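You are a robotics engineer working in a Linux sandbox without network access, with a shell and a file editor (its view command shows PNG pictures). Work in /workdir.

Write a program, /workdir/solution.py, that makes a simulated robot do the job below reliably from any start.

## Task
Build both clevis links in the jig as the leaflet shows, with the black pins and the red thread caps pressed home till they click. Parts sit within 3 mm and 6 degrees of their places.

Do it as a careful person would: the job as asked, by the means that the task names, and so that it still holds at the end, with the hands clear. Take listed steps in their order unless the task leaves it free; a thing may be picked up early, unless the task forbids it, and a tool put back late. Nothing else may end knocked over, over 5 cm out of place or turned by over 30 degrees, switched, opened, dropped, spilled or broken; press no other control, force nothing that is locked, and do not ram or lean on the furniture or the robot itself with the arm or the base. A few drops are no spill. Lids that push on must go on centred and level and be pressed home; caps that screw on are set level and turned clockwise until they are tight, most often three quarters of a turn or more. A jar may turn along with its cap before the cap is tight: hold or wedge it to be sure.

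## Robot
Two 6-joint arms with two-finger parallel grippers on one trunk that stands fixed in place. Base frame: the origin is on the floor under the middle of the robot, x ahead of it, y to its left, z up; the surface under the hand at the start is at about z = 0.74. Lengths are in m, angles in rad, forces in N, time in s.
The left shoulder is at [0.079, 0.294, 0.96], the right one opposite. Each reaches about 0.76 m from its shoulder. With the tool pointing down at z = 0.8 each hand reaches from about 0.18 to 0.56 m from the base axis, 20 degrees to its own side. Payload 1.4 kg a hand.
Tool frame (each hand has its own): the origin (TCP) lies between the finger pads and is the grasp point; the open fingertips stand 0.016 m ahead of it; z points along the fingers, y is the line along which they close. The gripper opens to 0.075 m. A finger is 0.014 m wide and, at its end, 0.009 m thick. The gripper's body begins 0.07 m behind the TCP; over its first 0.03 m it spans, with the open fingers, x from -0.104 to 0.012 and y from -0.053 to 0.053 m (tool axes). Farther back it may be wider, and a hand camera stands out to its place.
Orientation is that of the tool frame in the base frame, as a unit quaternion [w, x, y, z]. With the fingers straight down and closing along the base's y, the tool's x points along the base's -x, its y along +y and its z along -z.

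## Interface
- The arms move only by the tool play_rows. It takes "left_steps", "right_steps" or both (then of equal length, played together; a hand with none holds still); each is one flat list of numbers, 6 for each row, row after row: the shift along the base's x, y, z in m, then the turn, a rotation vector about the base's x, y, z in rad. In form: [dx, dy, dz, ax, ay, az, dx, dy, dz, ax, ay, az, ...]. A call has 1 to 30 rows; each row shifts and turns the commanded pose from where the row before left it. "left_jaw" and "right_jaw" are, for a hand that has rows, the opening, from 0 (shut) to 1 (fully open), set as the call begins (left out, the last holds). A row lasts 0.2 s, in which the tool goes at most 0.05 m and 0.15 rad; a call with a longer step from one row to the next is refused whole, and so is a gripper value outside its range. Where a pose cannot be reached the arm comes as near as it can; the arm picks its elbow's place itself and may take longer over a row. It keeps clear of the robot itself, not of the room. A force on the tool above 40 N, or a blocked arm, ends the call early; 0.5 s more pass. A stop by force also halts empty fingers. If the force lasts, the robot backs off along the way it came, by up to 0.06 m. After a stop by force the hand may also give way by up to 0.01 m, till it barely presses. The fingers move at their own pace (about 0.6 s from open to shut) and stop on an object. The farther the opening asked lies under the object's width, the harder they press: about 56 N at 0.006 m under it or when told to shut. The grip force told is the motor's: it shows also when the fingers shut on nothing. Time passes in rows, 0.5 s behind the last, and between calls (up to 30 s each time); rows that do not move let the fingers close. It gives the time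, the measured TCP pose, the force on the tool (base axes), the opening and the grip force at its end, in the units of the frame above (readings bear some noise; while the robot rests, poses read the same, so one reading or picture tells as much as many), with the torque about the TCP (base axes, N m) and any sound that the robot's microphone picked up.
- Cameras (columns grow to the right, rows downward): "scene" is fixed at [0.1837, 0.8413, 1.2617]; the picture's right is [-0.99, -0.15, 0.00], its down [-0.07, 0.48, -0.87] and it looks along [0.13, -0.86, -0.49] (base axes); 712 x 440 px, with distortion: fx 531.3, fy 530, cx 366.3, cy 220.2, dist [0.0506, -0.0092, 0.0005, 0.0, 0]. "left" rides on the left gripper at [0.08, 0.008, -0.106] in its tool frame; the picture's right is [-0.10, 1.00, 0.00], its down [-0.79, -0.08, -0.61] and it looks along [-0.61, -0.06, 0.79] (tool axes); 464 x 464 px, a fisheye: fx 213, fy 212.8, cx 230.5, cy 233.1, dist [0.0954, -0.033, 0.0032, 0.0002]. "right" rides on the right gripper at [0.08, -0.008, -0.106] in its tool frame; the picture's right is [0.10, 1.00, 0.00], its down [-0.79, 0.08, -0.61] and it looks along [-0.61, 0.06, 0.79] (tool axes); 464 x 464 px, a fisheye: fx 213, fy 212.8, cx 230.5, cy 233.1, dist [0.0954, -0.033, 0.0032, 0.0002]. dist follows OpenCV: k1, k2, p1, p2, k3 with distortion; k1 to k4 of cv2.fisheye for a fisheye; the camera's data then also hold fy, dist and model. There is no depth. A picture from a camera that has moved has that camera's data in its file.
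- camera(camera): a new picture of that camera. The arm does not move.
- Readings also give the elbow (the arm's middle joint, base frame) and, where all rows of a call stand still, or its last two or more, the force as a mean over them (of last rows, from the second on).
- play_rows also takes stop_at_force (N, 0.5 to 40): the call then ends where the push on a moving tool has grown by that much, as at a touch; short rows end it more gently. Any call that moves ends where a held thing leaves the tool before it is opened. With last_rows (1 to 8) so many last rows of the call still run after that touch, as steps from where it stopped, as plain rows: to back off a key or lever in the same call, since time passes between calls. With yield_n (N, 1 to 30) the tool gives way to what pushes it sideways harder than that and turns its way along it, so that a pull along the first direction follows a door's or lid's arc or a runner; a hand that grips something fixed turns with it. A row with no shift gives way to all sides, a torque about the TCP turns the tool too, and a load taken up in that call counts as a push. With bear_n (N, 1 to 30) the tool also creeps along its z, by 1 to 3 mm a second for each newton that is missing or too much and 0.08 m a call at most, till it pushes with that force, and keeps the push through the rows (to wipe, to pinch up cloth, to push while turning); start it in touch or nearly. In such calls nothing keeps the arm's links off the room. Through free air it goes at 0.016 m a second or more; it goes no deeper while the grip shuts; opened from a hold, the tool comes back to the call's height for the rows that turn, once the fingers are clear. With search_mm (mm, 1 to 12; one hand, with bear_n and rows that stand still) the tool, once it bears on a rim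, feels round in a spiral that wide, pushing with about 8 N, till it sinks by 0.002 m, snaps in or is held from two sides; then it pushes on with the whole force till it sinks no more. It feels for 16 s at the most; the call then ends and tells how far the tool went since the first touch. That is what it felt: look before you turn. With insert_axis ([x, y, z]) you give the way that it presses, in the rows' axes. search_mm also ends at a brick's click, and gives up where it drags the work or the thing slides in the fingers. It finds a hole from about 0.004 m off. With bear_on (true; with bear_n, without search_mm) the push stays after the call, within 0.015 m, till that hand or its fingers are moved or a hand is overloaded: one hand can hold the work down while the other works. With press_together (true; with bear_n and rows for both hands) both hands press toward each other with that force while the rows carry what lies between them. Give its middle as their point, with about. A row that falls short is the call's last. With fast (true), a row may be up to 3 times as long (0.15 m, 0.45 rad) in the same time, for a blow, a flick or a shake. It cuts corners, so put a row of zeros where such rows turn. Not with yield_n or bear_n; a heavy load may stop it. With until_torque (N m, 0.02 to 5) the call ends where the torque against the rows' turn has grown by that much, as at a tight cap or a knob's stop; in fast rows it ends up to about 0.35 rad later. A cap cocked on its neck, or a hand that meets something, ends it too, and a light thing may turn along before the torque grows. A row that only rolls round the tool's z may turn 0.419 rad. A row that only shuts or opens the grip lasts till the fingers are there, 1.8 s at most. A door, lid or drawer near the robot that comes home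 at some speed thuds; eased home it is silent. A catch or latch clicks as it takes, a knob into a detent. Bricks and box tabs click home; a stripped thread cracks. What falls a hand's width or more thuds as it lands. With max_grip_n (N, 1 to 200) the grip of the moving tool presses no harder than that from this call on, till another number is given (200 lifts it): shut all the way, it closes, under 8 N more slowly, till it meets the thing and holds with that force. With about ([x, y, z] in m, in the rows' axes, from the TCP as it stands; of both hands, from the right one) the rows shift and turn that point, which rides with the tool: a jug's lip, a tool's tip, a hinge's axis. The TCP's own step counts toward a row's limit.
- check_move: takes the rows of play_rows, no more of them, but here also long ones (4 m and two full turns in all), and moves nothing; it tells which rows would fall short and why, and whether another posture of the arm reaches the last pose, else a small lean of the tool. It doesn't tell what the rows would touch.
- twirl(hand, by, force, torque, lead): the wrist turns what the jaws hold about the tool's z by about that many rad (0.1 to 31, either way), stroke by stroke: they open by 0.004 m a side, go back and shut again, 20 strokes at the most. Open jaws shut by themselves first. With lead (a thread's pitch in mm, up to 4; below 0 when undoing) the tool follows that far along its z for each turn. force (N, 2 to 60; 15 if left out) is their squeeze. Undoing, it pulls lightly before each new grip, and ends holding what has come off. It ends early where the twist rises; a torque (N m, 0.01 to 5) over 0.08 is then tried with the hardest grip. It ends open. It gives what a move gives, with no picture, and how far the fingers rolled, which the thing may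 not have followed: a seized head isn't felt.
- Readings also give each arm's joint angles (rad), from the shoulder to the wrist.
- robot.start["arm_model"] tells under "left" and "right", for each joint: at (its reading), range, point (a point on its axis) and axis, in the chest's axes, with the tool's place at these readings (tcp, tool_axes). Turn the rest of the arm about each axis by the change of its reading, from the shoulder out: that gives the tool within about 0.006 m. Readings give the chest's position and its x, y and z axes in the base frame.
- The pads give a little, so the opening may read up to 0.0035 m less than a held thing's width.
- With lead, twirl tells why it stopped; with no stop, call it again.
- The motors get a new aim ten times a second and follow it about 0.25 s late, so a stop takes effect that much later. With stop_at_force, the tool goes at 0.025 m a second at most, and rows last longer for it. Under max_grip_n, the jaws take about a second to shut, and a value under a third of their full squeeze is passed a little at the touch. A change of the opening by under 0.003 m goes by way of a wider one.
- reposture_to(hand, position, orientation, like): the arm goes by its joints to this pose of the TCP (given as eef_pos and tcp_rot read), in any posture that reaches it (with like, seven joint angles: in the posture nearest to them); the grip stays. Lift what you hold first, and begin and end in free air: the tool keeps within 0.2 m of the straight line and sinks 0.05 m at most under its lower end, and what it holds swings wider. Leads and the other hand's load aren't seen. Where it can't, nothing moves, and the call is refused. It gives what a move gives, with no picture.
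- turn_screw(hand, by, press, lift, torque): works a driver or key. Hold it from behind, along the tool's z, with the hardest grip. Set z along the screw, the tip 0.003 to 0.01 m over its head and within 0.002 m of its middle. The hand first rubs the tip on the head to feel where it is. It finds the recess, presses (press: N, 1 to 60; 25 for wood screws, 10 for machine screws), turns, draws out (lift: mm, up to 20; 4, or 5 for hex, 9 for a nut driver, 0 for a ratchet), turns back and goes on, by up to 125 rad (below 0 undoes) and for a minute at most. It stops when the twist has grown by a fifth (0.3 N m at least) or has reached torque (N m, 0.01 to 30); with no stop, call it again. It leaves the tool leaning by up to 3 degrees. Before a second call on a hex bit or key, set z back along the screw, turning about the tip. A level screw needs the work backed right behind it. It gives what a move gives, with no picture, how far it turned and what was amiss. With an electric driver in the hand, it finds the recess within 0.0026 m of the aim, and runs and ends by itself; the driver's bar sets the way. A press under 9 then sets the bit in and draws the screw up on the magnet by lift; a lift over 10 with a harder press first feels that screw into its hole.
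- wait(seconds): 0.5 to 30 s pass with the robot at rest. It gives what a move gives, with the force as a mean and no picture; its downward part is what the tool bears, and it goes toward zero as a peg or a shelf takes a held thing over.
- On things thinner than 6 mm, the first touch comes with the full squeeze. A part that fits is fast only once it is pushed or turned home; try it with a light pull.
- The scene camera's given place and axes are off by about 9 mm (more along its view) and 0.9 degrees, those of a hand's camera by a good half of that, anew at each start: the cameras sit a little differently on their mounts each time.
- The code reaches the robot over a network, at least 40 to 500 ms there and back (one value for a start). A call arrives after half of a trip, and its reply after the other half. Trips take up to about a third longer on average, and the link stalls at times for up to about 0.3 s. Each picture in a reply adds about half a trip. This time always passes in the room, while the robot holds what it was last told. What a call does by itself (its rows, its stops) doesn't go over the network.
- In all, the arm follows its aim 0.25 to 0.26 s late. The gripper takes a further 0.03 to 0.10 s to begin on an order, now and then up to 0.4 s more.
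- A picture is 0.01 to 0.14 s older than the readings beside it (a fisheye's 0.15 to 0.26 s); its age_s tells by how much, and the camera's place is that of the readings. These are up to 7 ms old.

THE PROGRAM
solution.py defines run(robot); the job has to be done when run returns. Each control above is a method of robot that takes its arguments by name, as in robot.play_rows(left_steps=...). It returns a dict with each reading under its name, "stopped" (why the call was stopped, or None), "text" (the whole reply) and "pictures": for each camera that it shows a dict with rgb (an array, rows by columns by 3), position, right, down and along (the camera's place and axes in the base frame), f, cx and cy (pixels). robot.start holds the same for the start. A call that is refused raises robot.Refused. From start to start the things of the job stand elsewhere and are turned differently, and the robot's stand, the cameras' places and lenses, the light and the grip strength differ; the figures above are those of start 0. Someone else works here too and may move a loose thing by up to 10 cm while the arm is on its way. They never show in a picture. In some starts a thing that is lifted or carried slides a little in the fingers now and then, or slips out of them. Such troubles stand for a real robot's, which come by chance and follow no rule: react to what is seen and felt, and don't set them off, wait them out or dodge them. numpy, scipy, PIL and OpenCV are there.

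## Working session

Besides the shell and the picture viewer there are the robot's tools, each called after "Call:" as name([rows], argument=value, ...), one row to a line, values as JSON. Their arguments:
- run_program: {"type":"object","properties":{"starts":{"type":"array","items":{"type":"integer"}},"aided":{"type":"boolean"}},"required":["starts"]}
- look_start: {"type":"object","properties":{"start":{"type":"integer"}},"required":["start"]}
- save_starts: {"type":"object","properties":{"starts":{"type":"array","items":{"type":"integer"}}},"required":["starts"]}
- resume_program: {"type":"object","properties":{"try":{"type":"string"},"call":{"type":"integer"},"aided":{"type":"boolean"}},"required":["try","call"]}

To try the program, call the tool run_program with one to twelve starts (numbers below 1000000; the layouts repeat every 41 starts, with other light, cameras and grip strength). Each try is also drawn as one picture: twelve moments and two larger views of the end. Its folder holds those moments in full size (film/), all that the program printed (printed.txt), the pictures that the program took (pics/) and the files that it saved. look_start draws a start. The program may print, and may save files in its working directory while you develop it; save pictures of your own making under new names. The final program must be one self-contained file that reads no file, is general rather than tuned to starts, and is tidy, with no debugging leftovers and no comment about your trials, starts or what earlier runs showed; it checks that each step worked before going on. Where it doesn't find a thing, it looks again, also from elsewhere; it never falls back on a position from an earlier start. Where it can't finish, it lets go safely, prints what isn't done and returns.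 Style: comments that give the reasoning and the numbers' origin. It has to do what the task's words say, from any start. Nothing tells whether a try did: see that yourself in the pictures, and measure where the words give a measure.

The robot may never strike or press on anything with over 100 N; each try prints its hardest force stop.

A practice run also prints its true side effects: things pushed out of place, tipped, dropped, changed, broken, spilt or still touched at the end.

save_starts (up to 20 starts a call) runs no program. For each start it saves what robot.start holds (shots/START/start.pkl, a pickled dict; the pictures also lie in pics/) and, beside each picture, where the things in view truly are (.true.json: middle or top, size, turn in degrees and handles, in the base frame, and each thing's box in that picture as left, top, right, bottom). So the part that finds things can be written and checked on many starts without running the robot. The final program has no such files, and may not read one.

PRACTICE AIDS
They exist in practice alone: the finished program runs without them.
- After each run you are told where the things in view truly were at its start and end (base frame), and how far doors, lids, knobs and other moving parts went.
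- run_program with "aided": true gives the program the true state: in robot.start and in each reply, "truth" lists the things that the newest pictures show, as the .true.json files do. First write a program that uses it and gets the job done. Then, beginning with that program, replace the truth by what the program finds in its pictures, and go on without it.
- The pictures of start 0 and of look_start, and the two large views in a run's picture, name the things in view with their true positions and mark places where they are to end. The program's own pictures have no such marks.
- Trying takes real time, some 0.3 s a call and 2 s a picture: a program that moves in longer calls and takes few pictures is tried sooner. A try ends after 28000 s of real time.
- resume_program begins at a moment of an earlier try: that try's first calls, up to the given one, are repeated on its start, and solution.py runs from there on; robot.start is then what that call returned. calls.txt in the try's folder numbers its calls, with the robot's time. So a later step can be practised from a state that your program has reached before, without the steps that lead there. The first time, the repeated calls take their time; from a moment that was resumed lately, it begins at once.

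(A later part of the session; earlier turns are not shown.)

```bash
cd /workdir; cat src/55_find.py
```

```text
# ---------------------------------------------------------------- finding the loose parts

def resting(height, tilt=0, axis=1):
    return pose((0, 0, height * MM), rot(axis, tilt * DEG))


# The ways a part can rest on the table, the usual one first.
RESTS = {"blue": [resting(4.5)], "green": [resting(4.5)], "fork": [resting(11.9), resting(12.3, 90, 0)],
         "bush": [resting(5.5), resting(5.5, 180), resting(8.5, 73)],
         "pin": [resting(21.5), resting(7.6, 82), resting(21.5, 180)],
         "cap": [resting(8.2, 90), resting(11), resting(11, 180)]}
# What stands out by its colour, seen from above: its height, and stretches of x with their half-widths (mm).
PATCHES = {"blue": (5, [(-62, 62, 9)]), "green": (5, [(-50, 50, 9)]), "fork": (14, [(-20, 0, 12), (10, 33, 6)]),
           "bush": (8, [(0, 0, 9.5)]), "pin": (35, [(0, 0, 9)]), "cap": (12, [(0, 0, 9.5)]),
           "rack": (12, [(0, 52, 22)])}
PATCH_MIDDLE = {"pin": (0, 0, 14.5 * MM), "fork": (20 * MM, 0, 0)}      # elsewhere it is the origin
CELL = 0.002
TABLE_AREA = ((0.168, 0.80), (-0.50, 0.50))
TABLE_AXES = np.arange(0.17, 0.95, 0.005), np.arange(-0.7, 0.7, 0.005)


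def around(point, reach):
    """A window of the table; a part that was moved may lie a little under the slab."""
    return [(max(value - reach, low - 0.05), min(value + reach, high + 0.05))
            for value, (low, high) in zip(point, TABLE_AREA)]


def likeness(view, kind, jig):
    """How much each pixel looks like a kind of thing (-1 to 1). Ratios of colours ignore shadows."""
    red, green, blue = np.moveaxis(np.log(np.maximum(cv2.GaussianBlur(view.rgb, (0, 0), 0.7), 0) + 15), -1, 0)
    warm, leafy, light = red - blue, green - (red + blue) / 2, (red + green + blue) / 3 - np.float32(np.log(195))
    tests = {"blue": [(-warm - 0.5) / 0.15], "green": [(leafy - 0.2) / 0.1], "cap": [(red - green - 0.5) / 0.15],
             "bush": [(warm - 0.25) / 0.12, (0.55 - red + green) / 0.1], "rack": [(warm - 0.2) / 0.1],
             "pin": [(-light - 0.7) / 0.2, (0.4 - np.abs(warm + 0.1)) / 0.1, (0.2 - leafy) / 0.1],
             "fork": [(-warm - 0.1) / 0.09, (warm + 0.5) / 0.1, (light + 1.0) / 0.2],
             "table": [np.clip((warm + 0.08) / 0.2, -0.6, 0.6)]}[kind]
    if kind in ("fork", "pin"):
        # The jig's plate is about as blue as a fork and as dark as a pin; there they show by being lighter and darker.
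        plate = silhouette(view, JIG, jig)
        inner = cv2.erode(plate, np.ones((7, 7), np.uint8)) > 0
        if inner.any():
            ground = np.uint8(np.clip(80 * np.where(inner, light, np.median(light[inner])) + 210, 0, 255))
            lighter = light - (cv2.medianBlur(ground, 51) - 210.0) / 80
            contrast = (lighter - 0.25) / 0.1 if kind == "fork" else (-lighter - 0.25) / 0.1
            rim = cv2.dilate(plate, np.ones((7, 7), np.uint8)) > 0
            tests[0] = np.where(inner, contrast, np.where(rim, np.minimum(tests[0], contrast), tests[0]))
    return np.clip(np.min(tests, 0), -1, 1).astype(np.float32)


def patch_kernel(kind, yaw):
    """Averages the colour score over a part's patch, less its mean in a band round it."""
    reach = 60 if kind == "rack" else 46 if kind in ("blue", "green", "fork") else 13
    axis = np.arange(-reach, reach + 1) * CELL / MM
    x, y, _ = np.moveaxis(grid(axis, axis, 0) @ rot(2, yaw), -1, 0)
    y = np.maximum(np.abs(y) - 63, 0) if kind == "rack" else y
    beyond = np.min([np.hypot(x - np.clip(x, a, b), y) - half for a, b, half in PATCHES[kind][1]], 0)
    inner, outer = beyond < 0, (beyond > 6) & (beyond < 13)
    return (inner / inner.sum() - outer / outer.sum()) / 2


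def patches(kind, views, masks, window, jig, height=None):
    """Scores and poses (at the patch's height) of the spots that have a kind's colour and size, best first."""
    points = grid(*(np.arange(a, b, CELL) for a, b in window), TABLE + (height or PATCHES[kind][0]) * MM)
    seen = top_view(views, (likeness(view, kind, jig) for view in views), masks, points)
    yaws = {"fork": np.arange(0, 360, 12), "blue": np.arange(0, 180, 6), "green": np.arange(0, 180, 6),
            "rack": np.arange(0, 180, 5)}.get(kind, np.zeros(1)) * DEG
    scores = np.array([cv2.filter2D(seen, -1, patch_kernel(kind, yaw), borderType=cv2.BORDER_CONSTANT) for yaw in yaws])
    best = scores.max(0)
    peaks = np.argwhere((best > 0.3) & (best == cv2.dilate(best, np.ones((11, 11), np.uint8))))
    found = [(best[i, j], pose(points[i, j], rot(2, yaws[scores[:, i, j].argmax()]))) for i, j in peaks]
    return sorted(found, key=lambda entry: -entry[0])[:12]


def is_upright(kind, T):
    """Whether a round part stands on one of its ends, so that its turn does not show."""
    return kind in ("bush", "pin", "cap") and abs(T[2, 2]) > 0.9


def on_table(kind, T, shift, turn, lift=0.1):
    """The covariance of a part that rests on something level. A lying pin may lean on a ledge,
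    and so may a fork that has fallen onto something."""
    leans = kind == "pin" and not is_upright(kind, T) or kind == "fork" and T[2, 3] > TABLE + 17 * MM
    tilt = 6 if leans else 0.7
    return spread((shift, shift, lift + 2 * leans), (tilt, tilt, 0 if is_upright(kind, T) else turn), T[:3, :3].T,
                  PATCH_MIDDLE.get(kind, (0, 0, 0)))


def clear_views(views, masks, point, count):
    """The nearest views that show a point and what is round it."""
    rings = point + lathe([(0.012, 0), (0.028, 0)], n=8)
    ranked = []
    for view, mask in zip(views, masks):
        shown = sample(mask, view.project(rings)[None])[0]
        if shown[:8].mean() > 0.6:
            ranked.append((np.linalg.norm(view.T[:3, 3] - point) / shown.mean() ** 2, view))
    return [view for _, view in sorted(ranked, key=lambda entry: entry[0])[:count]]


def fit_all(views, shape, T, cov, screens=(), trials=600):
    """One pose from several pictures; each picture's own place is good to about a millimetre."""
    fits = []
    for view in views:
        fits.append(fit(view, shape, T, cov, screens, trials))
        if fits[-1].match < 0.45:
            break
        T, cov, trials = fits[-1].T, fits[-1].cov + spread((1.5, 1.5, 0), 0.3, T[:3, :3].T), 400
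    return Fit(T, cov, np.mean([f.match for f in fits]), fits[0].length, np.mean([f.support for f in fits]))


def convincing(kind, found, colour):
    """colour, match and support each run from 0 to 1; the limits lie between the sums of parts and of clutter."""
    return colour + found.match + found.support > {"pin": 1.9, "fork": 1.6, "cap": 1.9}.get(kind, 1.7)


def identify(kind, views, spot, floors, screens):
    """Try the ways in which a part could rest so that its patch lies at the spot; return the best fit."""
    best, merit = Fit(spot, None), 0
    mark = PATCH_MIDDLE.get(kind, (0, 0, 0))
    shift, trials = (6, 4000) if kind == "fork" else (4, 500)
    for rest in RESTS[kind]:
        even = is_upright(kind, rest) or kind in NESTS
        for floor, yaw in product(floors, [0] if even else [0, 180] if kind == "fork" else range(0, 360, 30)):
            T = pose((0, 0, floor), spot[:3, :3] @ rot(2, yaw * DEG)) @ rest
            # The patch was placed at a guessed height; it truly lies somewhere along that line of sight.
            T[:2, 3] += views[0].on_level(views[0].project(spot[:3, 3]), act(T, mark)[2])[:2] - act(T, mark)[:2]
            found = fit_all(views, SHAPES[kind], T, on_table(kind, T, shift, 10), screens, trials)
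            # An unusual way of lying has to fit clearly better.
            worth = found.match + found.support - (0 if rest is RESTS[kind][0] else 0.15)
            if worth > merit:
                best, merit = found, worth
        if merit > (1.1 if kind == "fork" else 1.5):
            break
    return best


def find_walls(table):
    """A map of heights for the leaflet at the back and a wall at the side, from the map of how much the
    table's colour shows; both are bluer than it."""
    cell, (xs, ys) = 0.005, TABLE_AXES
    points = grid(xs, ys, TABLE)
    x, y, _ = np.moveaxis(grid(*(MAP_CORNER[i] + np.arange(MAP_SIZE[i]) * MM for i in (0, 1)), 0), -1, 0)
    heights = np.zeros(MAP_SIZE, np.float32)
    for side in (1, -1):
        across = table[(xs > 0.3) & (xs < 0.6)].mean(0)[::side]
        drop = np.convolve(across, np.repeat([-1 / 6, 1 / 6], 6), "same") * (ys > 0.42) * (ys < 0.66)
        if drop.max() > 0.25:
            heights[side * y > ys[drop.argmax()] - 0.01] = 2
    # The leaflet is 0.42 m wide and leans back by some 25 degrees; 22 are allowed for.
    best, local = (0, 0, None), grid(np.arange(-36, 37) * cell, np.arange(-50, 51) * cell, 0)
    for yaw in np.arange(-40, 41, 2) * DEG:
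        depth, along, _ = np.moveaxis(local @ rot(2, yaw), -1, 0)
        board = (np.abs(along) < 0.21) & (depth > 0) & (depth < 0.06)
        round_it = (np.abs(along) < 0.24) & (np.abs(depth) < 0.06) & ~board
        score = cv2.filter2D(table, -1, round_it / round_it.sum() - board / board.sum()) * (xs > 0.45)[:, None]
        i = np.unravel_index(score.argmax(), score.shape)
        best = max(best, (score[i], yaw, points[i]), key=lambda entry: entry[0])
    score, yaw, foot = best
    if score > 0.1:
        depth, along, _ = np.moveaxis((np.dstack([x, y, 0 * x]) - foot) @ rot(2, yaw), -1, 0)
        board = (np.abs(along) < 0.225) & (depth > -0.01)
        heights[board] = np.maximum(heights[board], TABLE + np.minimum(2.5 * (depth[board] + 0.01), 0.25))
    return heights


class Part:
    def __init__(self, kind, T):
        self.kind, self.T, self.shape = kind, T, SHAPES[kind]
        self.seen_in = None                 # the picture that last showed it
        self.way_out = np.zeros(3)          # if it is stuck halfway in its seat, the shift that frees it
        self.failures = 0

    def middle(self):
        return act(self.T, PATCH_MIDDLE.get(self.kind, (0, 0, 0)))

    def core(self):
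        """Points along the part's middle, about a centimetre apart."""
        ends = {"blue": (-60, 60), "green": (-48, 48), "fork": (0, 50), "pin": (-16, 14.5)}.get(self.kind, (0, 0))
        axis = UP if self.kind == "pin" else (1, 0, 0)
        return act(self.T, np.outer(np.linspace(*ends, round((ends[1] - ends[0]) / 10) + 1) * MM, axis))

    def covers(self, points, margin):
        return np.linalg.norm(self.core()[:, None, :2] - np.reshape(points, (-1, 3))[:, :2], axis=-1).min() < margin


class World:
    """What is known of the things on the table. Poses of seated parts are kept in the jig's frame."""

    def __init__(self, calibration, views):
        self.calibration, self.loose, self.seated, self.rack = calibration, [], {}, None
        self.hints = {kind: [] for kind in SHAPES}      # (weight, point): where a missing part may be
        self.find_rack(views, [plain_sight(view, self.fixed()) for view in views], TABLE_AREA)
        table = top_view(views, (likeness(view, "table", None) for view in views),
                         (plain_sight(view, self.fixed()) for view in views), grid(*TABLE_AXES, TABLE))
        # A median over 55 mm wipes the loose parts out of this map.
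        self.table = cv2.medianBlur(np.uint8(128 + 127 * table), 11) / 127 - 1
        self.walls = find_walls(self.table)

    def find_rack(self, views, masks, window):
        for _, spot in patches("rack", views, masks, window, None)[:2]:
            near = clear_views(views, masks, spot[:3, 3], 3)
            turns = [raised(spot, TABLE - spot[2, 3]) @ turn for turn in (np.eye(4), pose((0.052, 0, 0), rot(2, np.pi)))]
            fits = [fit_all(near, RACK, T, spread((6, 6, 0.4), (0.3, 0.3, 3))) for T in turns if near]
            found = max(fits, key=lambda found: found.support, default=None)
            if found and found.match > 0.7 and found.length > 200:
                self.rack = found.T
                return

    def track_rack(self, view, mask, window):
        """The rack is loose too, and may have been moved."""
        if self.rack is None or np.linalg.norm(self.rack[:2, 3] - np.mean(window, 1)) > 0.12:
            return
        found = fit(view, RACK, self.rack, spread((4, 4, 0.4), (0.3, 0.3, 1.5)))
        say("rack m%.2f l%d" % (found.match, found.length), fmt(step_between(self.rack, found.T)))  #dbg
        if found.match > 0.65 and found.length > 150:
            self.rack = found.T
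        else:
            self.find_rack([view], [mask], around(self.rack[:3, 3], 0.25))

    def fixed(self):
        jig = self.calibration.jig()
        return ([(JIG, jig)] + [(part.shape, jig @ part.T) for part in self.seated.values()]
                + [(RACK, self.rack)] * (self.rack is not None))

    def parts(self, kind):
        return [part for part in self.loose if part.kind == kind]

    def beside(self, parts, margin):
        """The loose parts of other kinds that come within the margin of these."""
        return [other for other in self.loose
                if any(other.kind != part.kind and other.covers(part.core(), margin) for part in parts)]

    def things(self, without=None):
        return self.fixed() + [(part.shape, part.T) for part in self.loose if part is not without]

    def room(self, without=None):
        return Room(self.things(without), self.walls)

    def notice(self, views, window=TABLE_AREA):
        """Bring the list of loose parts up to date with what these pictures show of a window of the table."""
        jig = self.calibration.jig()
        hiding = [(part.shape, jig @ part.T) for part in self.seated.values()]
        plain = [plain_sight(view, hiding) for view in views]
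        if len(views) == 1:
            self.track_rack(views[0], plain[0], window)
        off_rack = [plain_sight(view, self.fixed()[1:]) for view in views]
        screens = [(shape, T, 0) for shape, T in self.fixed()[1:]]
        for part in list(self.loose):
            self.track(part, views, plain, window, screens)
        for kind in SHAPES:
            masks = off_rack if kind == "bush" else plain
            spots = patches(kind, views, masks, window, jig)
            if kind == "pin":
                spots += patches(kind, views, masks, window, jig, height=10)
            # What topples or drops may come to lie on the jig, the rack or a bar.
            bars = [(part.shape, part.T) for part in self.loose if part.kind in NESTS and kind not in NESTS]
            floors = Room(self.fixed() + bars, self.walls).tight if spots else None
            for score, spot in spots:
                fresh = [part for part in self.loose if part.seen_in in views]
                near = clear_views(views, masks, spot[:3, 3], 2)
                wanted = (1 if kind in NESTS else 4) - sum(part.kind == kind for part in fresh + list(self.seated.values()))
                if not wanted or not near or self.walls[tuple(cells(spot[:3, 3]))] > 0 or self.explained(spot, near[0], fresh):
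                    continue
                under = np.unique(floors[tuple(cells(spot[:3, 3] + lathe([(0, 0), (0.012, 0)], n=8)).T)].round(3))
                found = identify(kind, near, spot, under[:2], screens)
                if convincing(kind, found, score):
                    self.add(Part(kind, found.T), near[0])
                elif len(views) > 1:
                    self.hints[kind].append((score + found.match, spot[:3, 3]))

    @staticmethod
    def explained(spot, view, parts):
        """Whether a patch belongs to one of these parts."""
        return any(part.shape.hides((inv(part.T) @ view.T)[:3, 3], act(inv(part.T), spot[None, :3, 3]), 3 * MM)[0]
                   for part in parts)

    def track(self, part, views, masks, window, screens):
        middle = part.middle()
        near = clear_views(views, masks, middle, 2)
        if not near or not all(a < value < b for value, (a, b) in zip(middle, window)):
            return
        others = [(other.shape, other.T, 0) for other in self.loose if other is not part and other.covers(middle, 0.08)]
        found = fit_all(near, part.shape, part.T, on_table(part.kind, part.T, 4, 5), screens + others)
        points = np.array([middle]) + lathe([(0.006, 0)], n=8) if part.kind in ("pin", "bush", "cap") else part.core()
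        colour = np.mean(sample(likeness(near[0], part.kind, self.calibration.jig()), near[0].project(points)[None]))
        if convincing(part.kind, found, 0.5 + 0.35 * colour):
            part.T, part.seen_in = found.T, near[0]
        elif colour < -0.8 and not any(shape.hides((inv(T) @ near[0].T)[:3, 3], act(inv(T), middle[None]))[0]
                                       for shape, T, _ in screens + others):
            self.loose.remove(part)

    def add(self, part, view):
        """A part that shows where another was thought to lie takes its place."""
        same = [other for other in self.loose if other.covers(part.core(), 0.012) and other.kind == part.kind]
        if not any(other.seen_in is view for other in same):
            part.seen_in, part.failures = view, max([other.failures for other in same], default=0)
            part.way_out = same[0].way_out if same else part.way_out
            self.loose = [other for other in self.loose if other not in same] + [part]
```

```bash
cd /workdir; cat src/80_job.py src/75_fit.py
```

```text
# ---------------------------------------------------------------- the whole job

ORDER = ("blue", "green", "bush", "fork", "pin", "cap")         # the leaflet's steps
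NAMES = {"blue": "bar", "green": "bar", "bush": "bush", "fork": "fork", "pin": "lock pin", "cap": "thread cap"}


def seats_of(kind):
    return [(kind, kind, 0)] if kind in NESTS else [(kind, nest, end) for nest in NESTS for end in (1, -1)]


def step_before(seat):
    kind, nest, end = seat
    return None if kind in NESTS else (nest, nest, 0) if kind == "bush" else (ORDER[ORDER.index(kind) - 1], nest, end)


def persist(action, *arguments):
    """An arm that was stopped has backed off by itself, so what it was doing is worth trying again."""
    for last in (False, False, True):
        try:
            return action(*arguments)
        except Trouble as trouble:
            say("TROUBLE again", trouble)  #dbg
            if last:
                raise


class Job:
    def __init__(self, robot):
        self.station, self.fitter = Station(robot), None

    def clear_hand(self):
        """Leave the fingers empty and clear; tells whether they still had the part, which is then laid down."""
        fitter = self.fitter
        fitter.arm.relax()
        if not fitter.holding():
            fitter.withdraw()
            return False
        if fitter.target is not None:
            fitter.back_out()
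            fitter.target = None
        fitter.put_back()
        return True

    def make(self, move):
        """Make one move of one part, and tidy up if it goes wrong."""
        station, part = self.station, move.part
        self.fitter = fitter = persist(Fitter, station, move)
        try:
            seen = fitter.approach()
            if seen is None:
                say("REPLAN")  #dbg
                part.failures += 0.5
                if part.seen_in is not fitter.arm.seen:
                    station.find_again(part, part.middle())
                return
            fitter.pick(seen)
            if not move.place.seat:
                fitter.put_down(move.place)
                return
            fitter.fit_in()
        except Trouble as trouble:
            say("TROUBLE", trouble)  #dbg
            where, carried = fitter.arm.pose()[:3, 3], part not in station.world.loose
            if persist(self.clear_hand) or fitter.target is None:
                persist(station.find_again, part, part.middle() if part in station.world.loose or not carried else where)
                return
        persist(fitter.finish)

    def plan(self, kind, seats):
        """The next move for these seats. A pin that has fallen onto one of the parts is taken away first,
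        and so is any neighbour that leaves the fingers no room."""
        world, active = self.station.world, self.station.active
        parts = world.parts(kind)

        def aside(others):
            moves = (Planner(world, other.kind).choose([other], seats_of(other.kind)[:1], active, aside=True)
                     for other in others if other.failures < 4)
            return next(filter(None, moves), None)

        fallen = [pin for pin in world.beside(parts, 0.014) if pin.kind == "pin" and not is_upright("pin", pin.T)]
        return aside(fallen) or Planner(world, kind).choose(parts, seats, active) or aside(world.beside(parts, 0.05))

    def fill(self, kind):
        """Seat all parts of one kind."""
        station, world, yaws = self.station, self.station.world, [-0.3, 0.9, -1.1]
        for _ in range(5 * len(seats_of(kind)) + 8):
            seats = [seat for seat in seats_of(kind)
                     if seat not in world.seated and step_before(seat) in (None, *world.seated)]
            if not seats or not yaws:
                return
            move = self.plan(kind, seats)
            if move:
                say("MOVE", move.goal.seat, move.hand, "cost %.1f w%.0f" % (move.cost, move.width / MM), move.part.T[:3, 3], ypr(move.part.T @ move.G), "direct" if move.place.seat else "via %s" % move.place.way[-1][:3, 3])  #dbg
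                self.make(move)
                continue
            say("NO MOVE", kind, seats, [part.T[:3] for part in world.parts(kind)])  #dbg
            # Parts for which there is no move may have been seen wrongly.
            doubtful = [part for part in world.parts(kind) if part.failures < 3]
            for part in doubtful:
                persist(station.find_again, part, part.middle())
            if not doubtful and not persist(station.search_table, kind, yaws[0]):
                yaws.pop(0)

    def build(self):
        persist(self.station.look_round)
        # What could not be found or reached at first may be had once the table is emptier.
        for kind in ORDER * 2:
            try:
                self.fill(kind)
            except Trouble as trouble:
                print(f"Trouble with a {NAMES[kind]}: {trouble}")

    def leave(self):
        """Let go of whatever is still held, and take the working hand out of the way."""
        if self.fitter and self.fitter.load:
            persist(self.clear_hand)
        persist(self.station.park)

    def undone(self):
        seated = self.station.world.seated if self.station.world else {}
        return [seat for kind in ORDER for seat in seats_of(kind) if seat not in seated]


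# ---------------------------------------------------------------- fitting a part to its seat
# A fork goes in along its -x, all other parts along their -z. Sizes are in mm.

# How far a part is from its seat when its leading end meets the peg, the rails, the hole or the stud.
MOUTH = {"blue": 9.3, "green": 9.3, "bush": 9.4, "fork": 46.0, "pin": 29.7, "cap": 20.0}
# Where its other end lies, on which the shut fingers can push, and the forces (N) to try in turn.
# About 5 N make a pin or a cap click; more than 12 N sideways would bend the wrist too far.
PUSHING = {"blue": (4.5, (6,)), "green": (4.5, (6,)), "bush": (5.5, (6,)), "fork": (57.5, (2,)),
           "pin": (21.2, (6, 12, 20)), "cap": (10.9, (5, 8, 11))}
CLICKING = ("pin", "cap")
# Where a round part can be stood on something firm and flat beside its mouth, from its seat, and how high
# over the plate that is: the bar where the saddle carries it, the fork's back, and the plate itself.
FOOTHOLDS = {"bush": ((-22, 0, 9.4), SADDLE + 9), "pin": ((16, 0, 29.7), 2 * FORK_HEIGHT), "cap": ((3.7, 0, 27), 0)}
# Aims for getting in, along the line of sight and across it; the arm's own aim scatters by some 0.7 mm.
AIMS = ((0, 0), (0, 0), (-1, 0), (1, 0), (0, 0), (0, 0.9), (0, -0.9), (-2, 0), (2, 0), (0, 0))
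FINGER_END = 6.0        # the thickness of a finger where it pushes sideways


def bases_of(seat):
    """The seats of the parts that this one goes into or onto, the one that it meets first coming last."""
    kind, nest, end = seat
    bar, fork = (nest, nest, 0), ("fork", nest, end)
    return {"bush": [bar], "pin": [bar, fork], "cap": [fork]}.get(kind, [])


class Fitter(Carrier):
    """One arm bringing one part to its seat; target is that seat's pose as the last picture had it."""

    def __init__(self, station, move):
        super().__init__(station, move)
        self.seat, self.out = move.goal.seat, np.eye(3)[0 if self.kind == "fork" else 2]
        self.jig = self.target = None
        self.left_at = MOUTH[self.kind]         # how far from its seat it may be once it is let go

    # ---- looking

    def sight(self, view, learn=False):
        """Measure the part and its seat in the same picture, so that the arm's errors cancel."""
        world = self.world
        if self.load and not self.holding():
            raise Trouble(f"the {self.kind} has slipped out")

        def screens(jig, without=None):
            own = view.tool @ self.load.H if self.load else self.part.T
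            return ([(part.shape, jig @ part.T, 1.5 * MM) for seat, part in world.seated.items() if seat != without]
                    + [(self.part.shape, own, 1.5 * MM)] * (without != self.seat))

        found = sight_jig(world.calibration, view, screens(world.calibration.jig()), learn)
        say("jig m%.2f l%d" % (found.match, found.length), fmt(step_between(world.calibration.jig(), found.T)), np.sqrt(np.diag(found.cov)[:3]) / MM)  #dbg
        self.jig = world.calibration.jig() if view.jig is None else view.jig
        keep(view, JIG, self.jig, "jig", screens(self.jig))  #dbg
        if self.load:
            self.load.refit(view, screens(self.jig, self.seat))
        self.target = self.jig @ seat_pose(*self.seat)
        for base in bases_of(self.seat):
            # On its pegs a bar can turn by 3 degrees. A fork slides between its rails until it is pinned.
            part, slides = world.seated[base], self.kind == "pin" and self.load is not None
            play = spread((0.3, 0.3, 0.2), (0.2, 0.2, 1.6)) if base[0] in NESTS else spread(
                (2 if slides else 0.4, 0.9, 0.2), (0.2, 0.2, 2))
            found = fit(view, part.shape, self.jig @ seat_pose(*base), play, screens(self.jig, base), 1000)
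            say("base m%.2f l%d" % (found.match, found.length), fmt(untwist(inv(self.jig @ seat_pose(*base)) @ found.T)), base[0])  #dbg
            keep(view, part.shape, found.T, "base", screens(self.jig, base))  #dbg
            if found.match > 0.5 and found.length > 80:
                part.T = inv(self.jig) @ found.T
            self.target = self.seat_on(base)

    def seat_on(self, base):
        """The seat's pose as it lies on that seated part."""
        return self.jig @ self.world.seated[base].T @ inv(seat_pose(*base)) @ seat_pose(*self.seat)

    def offset(self):
        """Where the held part is, in mm from its seat."""
        return (inv(self.target) @ self.arm.pose() @ self.load.H)[:3, 3] / MM

    def inspect(self, view):
        """How far out of its seat the part that was let go lies; None if it does not lie on its way in."""
        self.sight(view)
        free = spread((3, 1, 0.4), (1, 0.5, 1.5)) if self.kind == "fork" else spread((0.5, 0.5, 2.5), 1.5)
        others = [(part.shape, raised(self.jig @ part.T, -2 * MM), 0) for part in self.world.seated.values()]
        fits = [fit(view, self.part.shape, self.target @ pose(self.out * far * MM), free, others, 600)
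                for far in np.arange(0, self.left_at + 3, 8)]
        found = max(fits, key=lambda found: found.match + found.support)
        say("SEATED m%.2f s%.2f l%d" % (found.match, found.support, found.length), fmt(untwist(inv(self.target) @ found.T)), np.array([f.match + f.support for f in fits]))  #dbg
        keep(view, self.part.shape, found.T, "seated", others)  #dbg
        if found.match > 0.55:
            self.part.T = found.T
            return (inv(self.target) @ found.T)[:3, 3] @ self.out / MM

    def clicked(self):
        """The catch snaps as it takes, and pops if it is pulled out again."""
        return self.kind in CLICKING and self.station.sounds[-1:] in (["snap"], ["click"])

    # ---- with the part in the fingers

    def line_up(self, shift, tolerance):
        """Bring the part to its seat, shifted so, till a picture shows it there within the tolerances."""
        for _ in range(4):
            self.arm.line(self.tool_for(self.target, shift), step=0.006, learn=0.5, shake=True)
            self.sight(self.arm.look())
            say("line_up", self.offset() - shift, fmt(step_between(self.tool_for(self.target, shift), self.arm.pose()))[3:])  #dbg
            if np.linalg.norm((self.offset() - shift) / tolerance) < 1:
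                break

    def advance(self, shift):
        """Move slowly where the part may touch: the soft arm pushes with under 1 N for each mm held back."""
        self.arm.line(self.tool_for(self.target, shift), step=0.0025, learn=0)
        say("advance", np.array(shift), self.offset(), self.station.sounds)  #dbg
        return self.offset()

    def press(self, tool, point, forces):
        """Press toward the seat with growing force, until a click."""
        for force in forces:
            if not self.clicked():
                self.arm.press(tool, -self.target[:3, :3] @ self.out * force, point)
                say("press", force, fmt(step_between(tool, self.arm.pose())), self.station.sounds)  #dbg
        self.arm.relax()

    def go_in(self, aim):
        """From just before the mouth, feel whether the part goes in at aim; returns how far it got."""
        mouth = MOUTH[self.kind]
        at = self.advance(aim - (6 if self.kind == "pin" else 8) * UP)
        if self.kind == "pin" and at[2] < mouth - 2.5:
            # Once it is in the fork's upper ear, the pin draws the fork into line with the bush.
            self.target = self.seat_on(bases_of(self.seat)[0])
            self.advance(aim - 6 * UP)
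        if self.kind in CLICKING and at[2] < mouth - 2.5:
            at = self.advance(aim - 16 * UP)
        return at

    def line_of_sight(self):
        """From the camera to the held part, in the tool's axes."""
        return unit(self.load.H[:3, 3] - self.world.calibration.mount(self.arm.hand)[:3, 3])

    def gauge(self):
        """A picture tells the held part's place well but for its distance from the camera. Stood on
        something, it has a known height, and that gives the distance."""
        shift, level = FOOTHOLDS[self.kind]
        rest = self.tool_for(self.target, shift)
        self.arm.line(raised(rest, 4 * MM), step=0.006, learn=0)
        self.arm.line(raised(rest, -4.5 * MM), step=0.003, learn=0)
        self.sight(self.arm.look())
        tool, ray = inv(self.jig) @ self.arm.pose(), self.line_of_sight()
        gap = act(tool @ self.load.H, np.vstack(self.part.shape.corners))[:, 2].min() - level * MM
        # The gap is measured to 0.45 mm, the distance was known to 2 mm: (0.45 / 2) ** 2 = 0.05.
        dip = -tool[2, :3] @ ray
        self.load.shift(ray * gap * dip / (dip ** 2 + 0.05))
        say("GAUGE gap %.1f dip %.2f" % (gap / MM, dip), fmt(step_between(rest, self.arm.pose()))[:3])  #dbg
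        self.arm.line(raised(self.arm.pose(), 4.5 * MM), step=0.004, learn=0)

    def enter(self):
        """Get the part's leading end onto the pegs or the stud, or into the hole; the chamfers catch it
        from about a millimetre off."""
        mouth = MOUTH[self.kind]
        for count, (along, across) in enumerate(AIMS):
            if count in (0, 4) and self.kind in FOOTHOLDS:
                self.gauge()
            ray = unit(self.target[:3, :3].T @ self.arm.pose()[:3, :3] @ self.line_of_sight() * (1, 1, 0))
            aim = along * ray + across * np.cross(ray, UP) + mouth * UP
            self.line_up(aim + 3.5 * UP, (0.8, 0.8, 2.5))
            at = self.go_in(aim)
            if at[2] < mouth - (10 if self.kind in CLICKING else 3):
                return
            say("BLOCKED", at, ray)  #dbg
            self.advance(at * (1, 1, 0) + (mouth + 4) * UP)
        raise Trouble(f"the {self.kind} does not go in")

    def drop_in(self):
        """A bar or a bush: the fingertips meet the work first, and it falls the last bit."""
        self.enter()
        self.press(self.tool_for(self.target), self.load.H[:3, 3], (2,))

    def snap_in(self):
        self.enter()
        for _ in range(3):
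            if self.offset()[2] > 5 and not self.clicked():
                self.advance((0, 0, max(2, self.offset()[2] - 12)))
        self.press(self.tool_for(self.target), self.load.H[:3, 3], (5, 8, 11))

    def lay_in(self):
        """A fork is set on the plate with just its round nose between the rails, which then guide it. Held, it
        would jam on the bar as the wrist bends, so it is let go before that and pushed the rest of the way."""
        self.line_up((43, 0, 3.5), (2, 1.3, 2))
        self.advance((43, 0, 0))
        if self.move.width < 0.05:      # else a finger is in front of its nose
            self.advance((28, 0, 0))
        self.left_at = self.offset()[0]
        self.advance((self.left_at, 0, -2))
        self.arm.relax()

    def fit_in(self):
        self.carry(self.move.place)
        self.sight(self.arm.look(), learn=True)
        self.station.sounds.clear()
        {"fork": self.lay_in, "pin": self.snap_in, "cap": self.snap_in}.get(self.kind, self.drop_in)()
        self.let_go()

    def back_out(self):
        """Draw the held part out the way it went in."""
        far = MOUTH[self.kind] + 4 - self.offset() @ self.out
        self.arm.line(pose(self.target[:3, :3] @ self.out * max(far, 0) * MM) @ self.arm.pose(), step=0.005, learn=0)

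    # ---- with the part let go

    def pushing_grips(self):
        """Poses of the tool in the seat's frame, its shut fingers on the seated part's end, with their point
        of touch and lean. Parts that lie level are pushed with the outside of a finger, the others with the tips."""
        end, outward = self.out * PUSHING[self.kind][0] * MM, self.target[:3, :3] @ self.out
        level = abs(outward[2]) < 0.5
        yaws = heading(outward) + np.array([90, -90]) * DEG if level else np.arange(-120, 121, 15) * DEG
        for yaw, tilt in product(yaws, (-30, -25, -18, -10, 0, 10, 20)):
            R = tool_axes(yaw, tilt * DEG)
            x, z = near_tip(tilt, 7 * level)
            touch = np.array([x, -np.sign(R[:, 1] @ outward) * FINGER_END * level, z]) * MM
            yield inv(self.target) @ pose(act(self.target, end) - R @ touch, R), touch, abs(tilt)

    def push(self):
        """Push the part home with shut fingers."""
        G, touch, lean = (np.array(column) for column in zip(*self.pushing_grips()))
        opening = {"bush": 0.011, "fork": 0, "cap": 0}.get(self.kind, 0.005)
        back, near = (pose(self.out * far * MM) for far in (self.left_at + 6, 6))
        ways = np.stack([self.target @ back @ G, self.target @ near @ G], 1)
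        # Where loose parts leave no room at all, they have to be brushed aside.
        best = (self.station.best_of(ways, lean / 20, opening, self.world.room())
                or self.station.best_of(ways, lean / 20, opening, Room(self.world.fixed(), self.world.walls)))
        if not best:
            raise Trouble(f"no hand gets behind the {self.kind}")
        self.arm, G, touch = self.station.use(best[0]), G[best[1]], touch[best[1]]
        say("PUSH", best[0], ypr(self.target @ G), self.left_at)  #dbg
        room = Room(self.world.things() + [(self.part.shape, self.part.T)], self.world.walls)
        self.arm.travel(raised(self.target @ back @ G, 0.018 * (opening == 0)), room, opening)
        self.sight(self.arm.look())
        self.arm.line(self.target @ back @ G, step=0.006, learn=0.5, shake=True)
        self.arm.settle(self.target @ back @ G, (2, 2, 1.5))
        self.arm.line(self.target @ G, step=0.004, learn=0)
        self.press(self.target @ G, touch, PUSHING[self.kind][1])
        keep(self.arm.look(), self.part.shape, self.target, "pushed")  #dbg
        clear = self.target @ pose(self.out * 0.008) @ inv(self.target) @ self.arm.pose()
        self.arm.line(clear, raised(clear, 0.02), step=0.008, learn=0)

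    def is_home(self):
        """Pins and caps are home when they have clicked; the others when a picture shows them there."""
        if self.kind in CLICKING:
            return self.clicked()
        far = self.inspect(self.arm.look())
        return far is not None and far < 1.8

    def finish(self):
        """See the part home. If that fails, it counts as loose again."""
        world, part = self.world, self.part
        home = self.kind != "fork" and self.is_home()
        for _ in range(2):
            if not home:
                self.push()
                home = self.is_home()
        far = None
        for yaw in (0, 1, -1):
            view = not home and far is None and self.station.view_of(self.target[:3, 3], yaw)
            if view:
                self.arm, far = self.station.arms[view.hand], self.inspect(view)
                home = far is not None and far < 2.2 and self.kind not in CLICKING
        if home:
            say("HOME", self.seat)  #dbg
            part.T = seat_pose(*self.seat)
            world.seated[self.seat] = part
        elif far is None:
            self.station.find_again(part, self.target[:3, 3])
        else:
            say("STUCK", self.seat, far)  #dbg
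            part.way_out = self.target[:3, :3] @ self.out * max(MOUTH[self.kind] + 2 - far, 1) * MM
            part.failures += 1
            world.loose.append(part)
```

```bash
cd /workdir; cat src/70_skills.py src/65_look.py
```

```text
# ---------------------------------------------------------------- picking a part up and putting it down

PAD = np.array([0, 0, 11 * MM])             # where the pads hold, in the tool frame


class Load:
    """A part in a hand; H is its pose in the tool frame."""

    def __init__(self, part, H, tool):
        self.shape, self.H, self.prior, self.match = part.shape, H, H, 0.0
        # The pads centre it and square it. How high it lay is known least well.
        level = tool[:3, :3].T @ np.c_[unit(np.cross(tool[:3, 1], UP)), tool[:3, 1], UP]
        self.cov = (spread((0.8, 0.3, 0.8), 0, H[:3, :3].T @ level)
                    + self.scatter(0, (1, 1.2, 1.5 if part.kind in NESTS else 1)))

    def scatter(self, shift, turn):
        """A covariance from deviations along the tool's axes."""
        G = inv(self.H)
        return spread(shift, turn, G[:3, :3], act(G, PAD))

    def refit(self, view, screens=()):
        """Measure how the part lies in the fingers; False if it should show but does not. Its distance from
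        the camera hardly shows, so the fit starts from how it was gripped, unless it has clearly slid since."""
        if SLAB.hides(view.T[:3, 3], act(view.tool, [PAD]), 8 * MM)[0]:
            return True
        found = fit(view, self.shape, view.tool @ self.prior, self.cov, screens, 500)
        say("held", fmt(step_between(self.H, inv(view.tool) @ found.T)), "m%.2f s%.2f l%d" % (found.match, found.support, found.length))  #dbg
        if found.match < max(self.match - 0.15, 0.6):
            slid = fit(view, self.shape, view.tool @ self.H, self.scatter((3, 0.5, 3), (3, 7, 3)), screens, 3000)
            say("SLID?", fmt(step_between(self.H, inv(view.tool) @ slid.T)), "m%.2f>%.2f s%.2f>%.2f" % (found.match, slid.match, found.support, slid.support))  #dbg
            if slid.match + slid.support > found.match + found.support + 0.25:
                found, self.prior = slid, inv(view.tool) @ slid.T
        if found.match > 0.45:
            self.H, self.match = inv(view.tool) @ found.T, found.match
        keep(view, self.shape, view.tool @ self.H, "held", screens)  #dbg
        return found.match > 0.45

    def shift(self, by):
        """Take the part to lie farther by this vector (tool axes) than the pictures had it."""
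        self.H, self.prior = pose(by) @ self.H, pose(by) @ self.prior

    def points(self):
        return act(self.H, np.vstack(self.shape.corners)[::3])


class Carrier:
    """One arm moving one part."""

    def __init__(self, station, move):
        self.station, self.world, self.move = station, station.world, move
        self.part, self.kind = move.part, move.part.kind
        self.arm = station.use(move.hand)
        self.load = self.picked_at = self.turn = None

    def opening(self, T):
        return self.move.width + spare(self.kind, T)

    def first_look(self, hover, opening):
        """A picture of the part along another line than from the pose hover, if it can be with the wrist as there."""
        station, middle, room = self.station, self.part.middle(), self.world.room(self.part)
        T, sights, dislike = station.lookouts(middle, np.vstack([hover[None, :3, :3], LOOKING]), opening, room)
        parallax = np.arccos(np.clip(sights @ unit(middle - act(hover, (0.08, 0, -0.106))), -1, 1)) / DEG
        turn = np.linalg.norm(T[:, :3, :3] - hover[:3, :3], axis=(1, 2))
        best = station.best_of(T, dislike + np.maximum(40 - parallax, 0) / 10 + turn, opening, room, [self.arm.hand])
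        say("lookout", best and ypr(T[best[1]]), best and "parallax %.0f steep %.0f" % (parallax[best[1]], np.arccos(-sights[best[1], 2]) / DEG))  #dbg
        self.arm.travel(T[best[1]] if best else self.arm.aloft(raised(hover, 0.05), 0), self.world.room(), opening)
        return self.arm.look()

    def approach(self):
        """Go up to the part; returns its pose as the hand sees it, or None if the plan no longer holds."""
        arm, world, move, part = self.arm, self.world, self.move, self.part
        opening, planned = self.opening(part.T), part.T
        first = self.first_look(part.T @ move.G @ HOVER, opening)
        world.notice([first], around(part.middle(), 0.06))
        keep(first, part.shape, part.T, "hover")  #dbg
        say("first", fmt(step_between(planned, part.T)), part.seen_in is first)  #dbg
        if part not in world.loose or part.seen_in is not first:
            return None
        T, room = part.T @ move.G, world.room(part)
        if not np.isfinite(pose_costs(world.calibration, room, arm.hand, raised(T, 3 * MM)[None], opening)[0]):
            return None
        arm.travel(raised(T @ HOVER, 0.02), world.room())
        arm.line(T @ HOVER, step=0.01)
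        # Away from the jig the hand's height over the table is known to only some 1.6 mm, so the part's distance is
        # also taken from where the two lines of sight cross. The move between the pictures is good to 1.2 mm.
        seen, cov = part.T, on_table(self.kind, part.T, 3, 2, lift=1.6)
        around_it = [(shape, at, 0) for shape, at in world.things(part)[1:]]
        for view in (first, arm.look()):
            found = fit(view, part.shape, seen, cov, around_it, 800)
            keep(view, part.shape, found.T, "hover")  #dbg
            say("hover", fmt(step_between(part.T, found.T)), "m%.2f s%.2f l%d" % (found.match, found.support, found.length))  #dbg
            if found.match > 0.5:
                seen, cov = found.T, found.cov + spread(1.2, 0.3)
            elif view is not first and found.length > 40 and not SLAB.hides(view.T[:3, 3], part.middle()[None], 0.02)[0]:
                return None         # it has been moved meanwhile
        return seen

    def pick(self, seen):
        arm, move, part = self.arm, self.move, self.part
        T = seen @ move.G
        arm.line(T @ pose((0, 0, -0.028)), raised(T @ pose((0, 0, -0.015)), 5 * MM), step=0.011)
        # The pads give about a millimetre. A cap that reads wider has been caught together with the rack's ribs.
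        widest = move.width + (0 if self.kind == "cap" else 2 * MM)
        for higher in (0, 2.5 * MM):
            if higher:
                arm.grip(self.opening(seen))
            if not arm.settle(raised(T, higher), (1.5, 1.5, 1)):
                raise Trouble(f"the fingers do not get down to the {self.kind}")
            # Shutting, the pads move the part only along their own y and square it to themselves.
            missed = untwist(inv(arm.pose()) @ T) * (1, 0, 1, 0, 1, 0)
            arm.grip(0)
            say("width", arm.width / MM, move.width / MM, fmt(missed))  #dbg
            if arm.width < widest:
                break
        if not move.width - 4 * MM < arm.width < widest:
            raise Trouble(f"the fingers did not get the {self.kind}")
        self.load, self.picked_at = Load(part, twist(missed) @ inv(move.G), T), arm.pose()
        self.world.loose.remove(part)
        free = pose(part.way_out) @ arm.pose()
        arm.line(free, raised(free, 0.022), step=0.005 if part.way_out.any() else 0.012)
        if not self.load.refit(arm.look()):
            raise Trouble(f"the {self.kind} does not lie in the fingers as it should")

    def holding(self):
        return self.load is not None and self.arm.width > 5 * MM

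    def tool_for(self, T, shift=(0, 0, 0)):
        """The tool's pose that puts the part at T, shifted by so many mm in that frame."""
        return T @ pose(np.multiply(shift, MM)) @ self.turn @ inv(self.load.H)

    def cost_of(self, place, room):
        """The cost of bringing the part there as it is held now, and the best turn of it."""
        grips = Grips([(inv(self.load.H), self.move.width, 0)])
        cost, turn = grip_costs(self.world.calibration, room, self.arm.hand, self.kind, place.way, grips, False)
        return cost[0], turn[0] if np.isfinite(cost[0]) else self.move.turn

    def carry(self, place):
        """Take the part to the start of its way in."""
        room = self.world.room()
        self.turn = TURNS[self.kind][self.cost_of(place, room)[1]]
        self.arm.travel(self.tool_for(place.way[0]), room, load=self.load.points())

    def let_go(self):
        self.part.T, self.load = self.arm.pose() @ self.load.H, None
        self.arm.grip(self.opening(self.part.T))
        self.arm.line(raised(self.arm.pose(), 0.02), step=0.01)

    def set_down(self, tool, T):
        """Lower the part until it rests at T, and leave it there; tool is the tool's pose for that."""
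        self.arm.line(raised(tool, 4 * MM), step=0.008, learn=0.5)
        self.arm.line(raised(tool, -3.5 * MM), step=0.003, learn=0)
        self.arm.relax()
        self.let_go()
        self.part.T, self.part.way_out = T, np.zeros(3)
        self.world.loose.append(self.part)

    def put_down(self, place):
        self.carry(place)
        self.load.refit(self.arm.look())
        self.set_down(self.tool_for(place.way[-1]), place.way[-1] @ self.turn)

    def put_back(self):
        """Lay the part where it came from, or on a free spot if it came out of its seat."""
        room = self.world.room()
        if self.part.way_out.any():
            self.put_down(min(stopovers(self.world, room, self.kind), key=lambda place: self.cost_of(place, room)[0]))
        else:
            self.arm.travel(raised(self.picked_at, 0.02), room, load=self.load.points())
            self.set_down(self.picked_at, self.part.T)

    def withdraw(self):
        """Open the empty fingers and draw them up."""
        arm, self.load = self.arm, None
        arm.grip(max(arm.width + 0.004, self.opening(self.part.T)))
        arm.line(raised(arm.pose(), 0.025), step=0.012)


# ---------------------------------------------------------------- looking for things with either hand

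SEARCH_POINTS = np.array([(x, y, TABLE) for y in (-0.38, -0.22, -0.07, 0.07, 0.22, 0.38) for x in (0.15, 0.3, 0.46, 0.62)])
# Axes of the tool for looking, and where in them the camera has a free view past the fingers.
LOOKING = np.array([tool_axes(yaw * DEG, tilt * DEG) for yaw in range(-105, 106, 15) for tilt in range(-20, 51, 10)])
SIGHTS = np.array([far * unit((-np.tan(ahead * DEG), aside, 1))
                   for far in (0.175, 0.2, 0.23) for ahead in (-7, 6, 18, 28) for aside in (-0.5, 0, 0.5)])


class Station:
    """Both arms, and what they have seen and heard."""

    def __init__(self, robot):
        self.calibration, self.sounds, self.world = Calibration(), [], None
        self.arms = {hand: Arm(robot, hand, self.calibration, self.sounds) for hand in HANDS}
        # The hand that starts farther from the middle is the first to make room.
        self.active = max(HANDS, key=lambda hand: abs(self.arms[hand].read[1, 3]))

    def room(self):
        if self.world:
            return self.world.room()
        # Until the table has been seen, the hands keep high over it and away from its far end and sides.
        walls = np.zeros(MAP_SIZE, np.float32)
        walls[470:] = walls[:, :200] = walls[:, -200:] = 2
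        return Room([(Shape().piece(box((100, 700), (-600, 600), (740, 800))), np.eye(4))], walls)

    def park(self):
        self.arms[self.active].travel(own_side(self.active, *PARKING), self.room())

    def use(self, hand):
        """The hands cannot come within 0.2 m of each other, so one waits aside while the other works."""
        if self.active != hand:
            self.park()
        self.active = hand
        return self.arms[hand]

    def best_of(self, T, dislike, opening, room, hands=HANDS):
        """The hand and the index of the best of these ways (rows of tool poses); None if none can be had."""
        if not len(T):
            return None
        costs = {hand: dislike + 0.8 * (hand != self.active) + pose_costs(
            self.calibration, room, hand, T.reshape(-1, 4, 4), opening).reshape(len(T), -1).max(1) for hand in hands}
        hand = min(hands, key=lambda hand: costs[hand].min())
        return (hand, costs[hand].argmin()) if np.isfinite(costs[hand].min()) else None

    def survey(self, shift):
        views = []
        for hand in sorted(HANDS, key=lambda hand: hand == self.active):
            arm, own = self.use(hand), []
            for *place, opening in SURVEY:
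                arm.travel(pose(shift) @ own_side(hand, *place), self.room(), opening)
                own.append(arm.look())
            if arm.table_colour is None:
                arm.table_colour = table_colour(own)
                for view in own:
                    view.balance(arm.table_colour)
            views += own
        return views

    def look_round(self):
        """Find the jig, calibrate the arms on it and note the loose parts."""
        views = []
        for shift in ((0, 0, 0), (0.02, 0, 0.04)):
            views += self.survey(shift)
            self.calibration.forget()
            if calibrate(self.calibration, views):
                self.world = World(self.calibration, views)
                self.world.notice(views)
                say("found", [part.kind for part in self.world.loose])  #dbg
                return
        raise Trouble("the jig was not found")

    def lookouts(self, point, axes, opening, room):
        """Tool poses with these axes from which the camera sees a point: the poses, their lines of sight,
        and how little they are liked."""
        R, own = np.repeat(axes, len(SIGHTS), 0), np.tile(SIGHTS, (len(axes), 1))
        sights = (R @ own[..., None])[..., 0]
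        T = pose(point - sights - R @ (0.08, 0, -0.106), R)
        tips = fingers(T, opening)[:, :16]
        clear = ((room.gap(room.wide, tips) > 0.015) & (tips[..., 2].min(1) > TABLE + 0.05)
                 & ~SLAB.hides(point, point - sights, 0.014))
        behind = room.gap(room.near, point - sights[:, None] * np.linspace(0.1, 0.5, 12)[:, None]) < 0
        flat = np.maximum(np.arccos(-unit(sights)[:, 2]) / DEG - 35, 0)
        dislike = 3 * behind + 0.04 * flat + 10 * np.linalg.norm(own, axis=1) + 4 * np.abs(own[:, 1])
        return T[clear], unit(sights[clear]), dislike[clear]

    def view_of(self, point, yaw):
        """A picture of a spot from 0.2 m off, about along yaw; None if no hand gets there."""
        room = self.room()
        T, sights, dislike = self.lookouts(point, LOOKING, 0.02, room)
        # The spot is wanted in the open middle of the picture, 25 degrees from straight down.
        wish = rot(2, yaw) @ (0.42, 0, -0.91)
        dislike += 3 * np.linalg.norm(sights - wish, axis=1) + 2 * np.linalg.norm(T[:, :3, :3] @ (-0.35, 0, 0.94) - sights, axis=1)
        best = self.best_of(T, dislike, 0.02, room)
        if best:
            arm = self.use(best[0])
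            arm.travel(T[best[1]], room, 0.02)
            return arm.look()

    def search(self, kind, spots):
        """Look at these (point, yaw) in turn, until one more part of this kind is known."""
        count = len(self.world.parts(kind))
        for point, yaw in spots:
            view = self.view_of(np.r_[point[:2], TABLE], yaw)
            if view:
                self.world.notice([view], around(point, 0.15))
                say("search", kind, np.array(point), view.hand, [part.kind for part in self.world.loose])  #dbg
            if len(self.world.parts(kind)) > count:
                return True
            count = len(self.world.parts(kind))
        return False

    def find_again(self, part, point):
        """Forget where a part was thought to lie, and look for it round a point."""
        world = self.world
        world.loose = [other for other in world.loose if other is not part]
        known = world.parts(part.kind)
        under_slab = [(np.array([0.15, point[1], TABLE]), 0)] * int(point[0] < 0.28)
        if not self.search(part.kind, [(point, 0)] + under_slab + [(point, 1), (point, -1)]):
            world.hints[part.kind].append((9, point))
        for other in world.parts(part.kind):
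            if other not in known:
                other.failures = part.failures + 1

    def search_table(self, kind, yaw):
        """Look for a missing part: first at the likely spots, then all over the table."""
        hints = [point for _, point in sorted(self.world.hints[kind], key=lambda hint: -hint[0])[:4]]
        self.world.hints[kind] = []
        if kind == "cap" and self.world.rack is not None:
            hints.append(self.world.rack[:3, 3])
        # The grid is gone through from the side of the best hint, so that the hands change over only once.
        side = 1 if hints and hints[0][1] > 0 else -1
        return self.search(kind, [(point, yaw) for point in hints + list(SEARCH_POINTS[::-side])])
```

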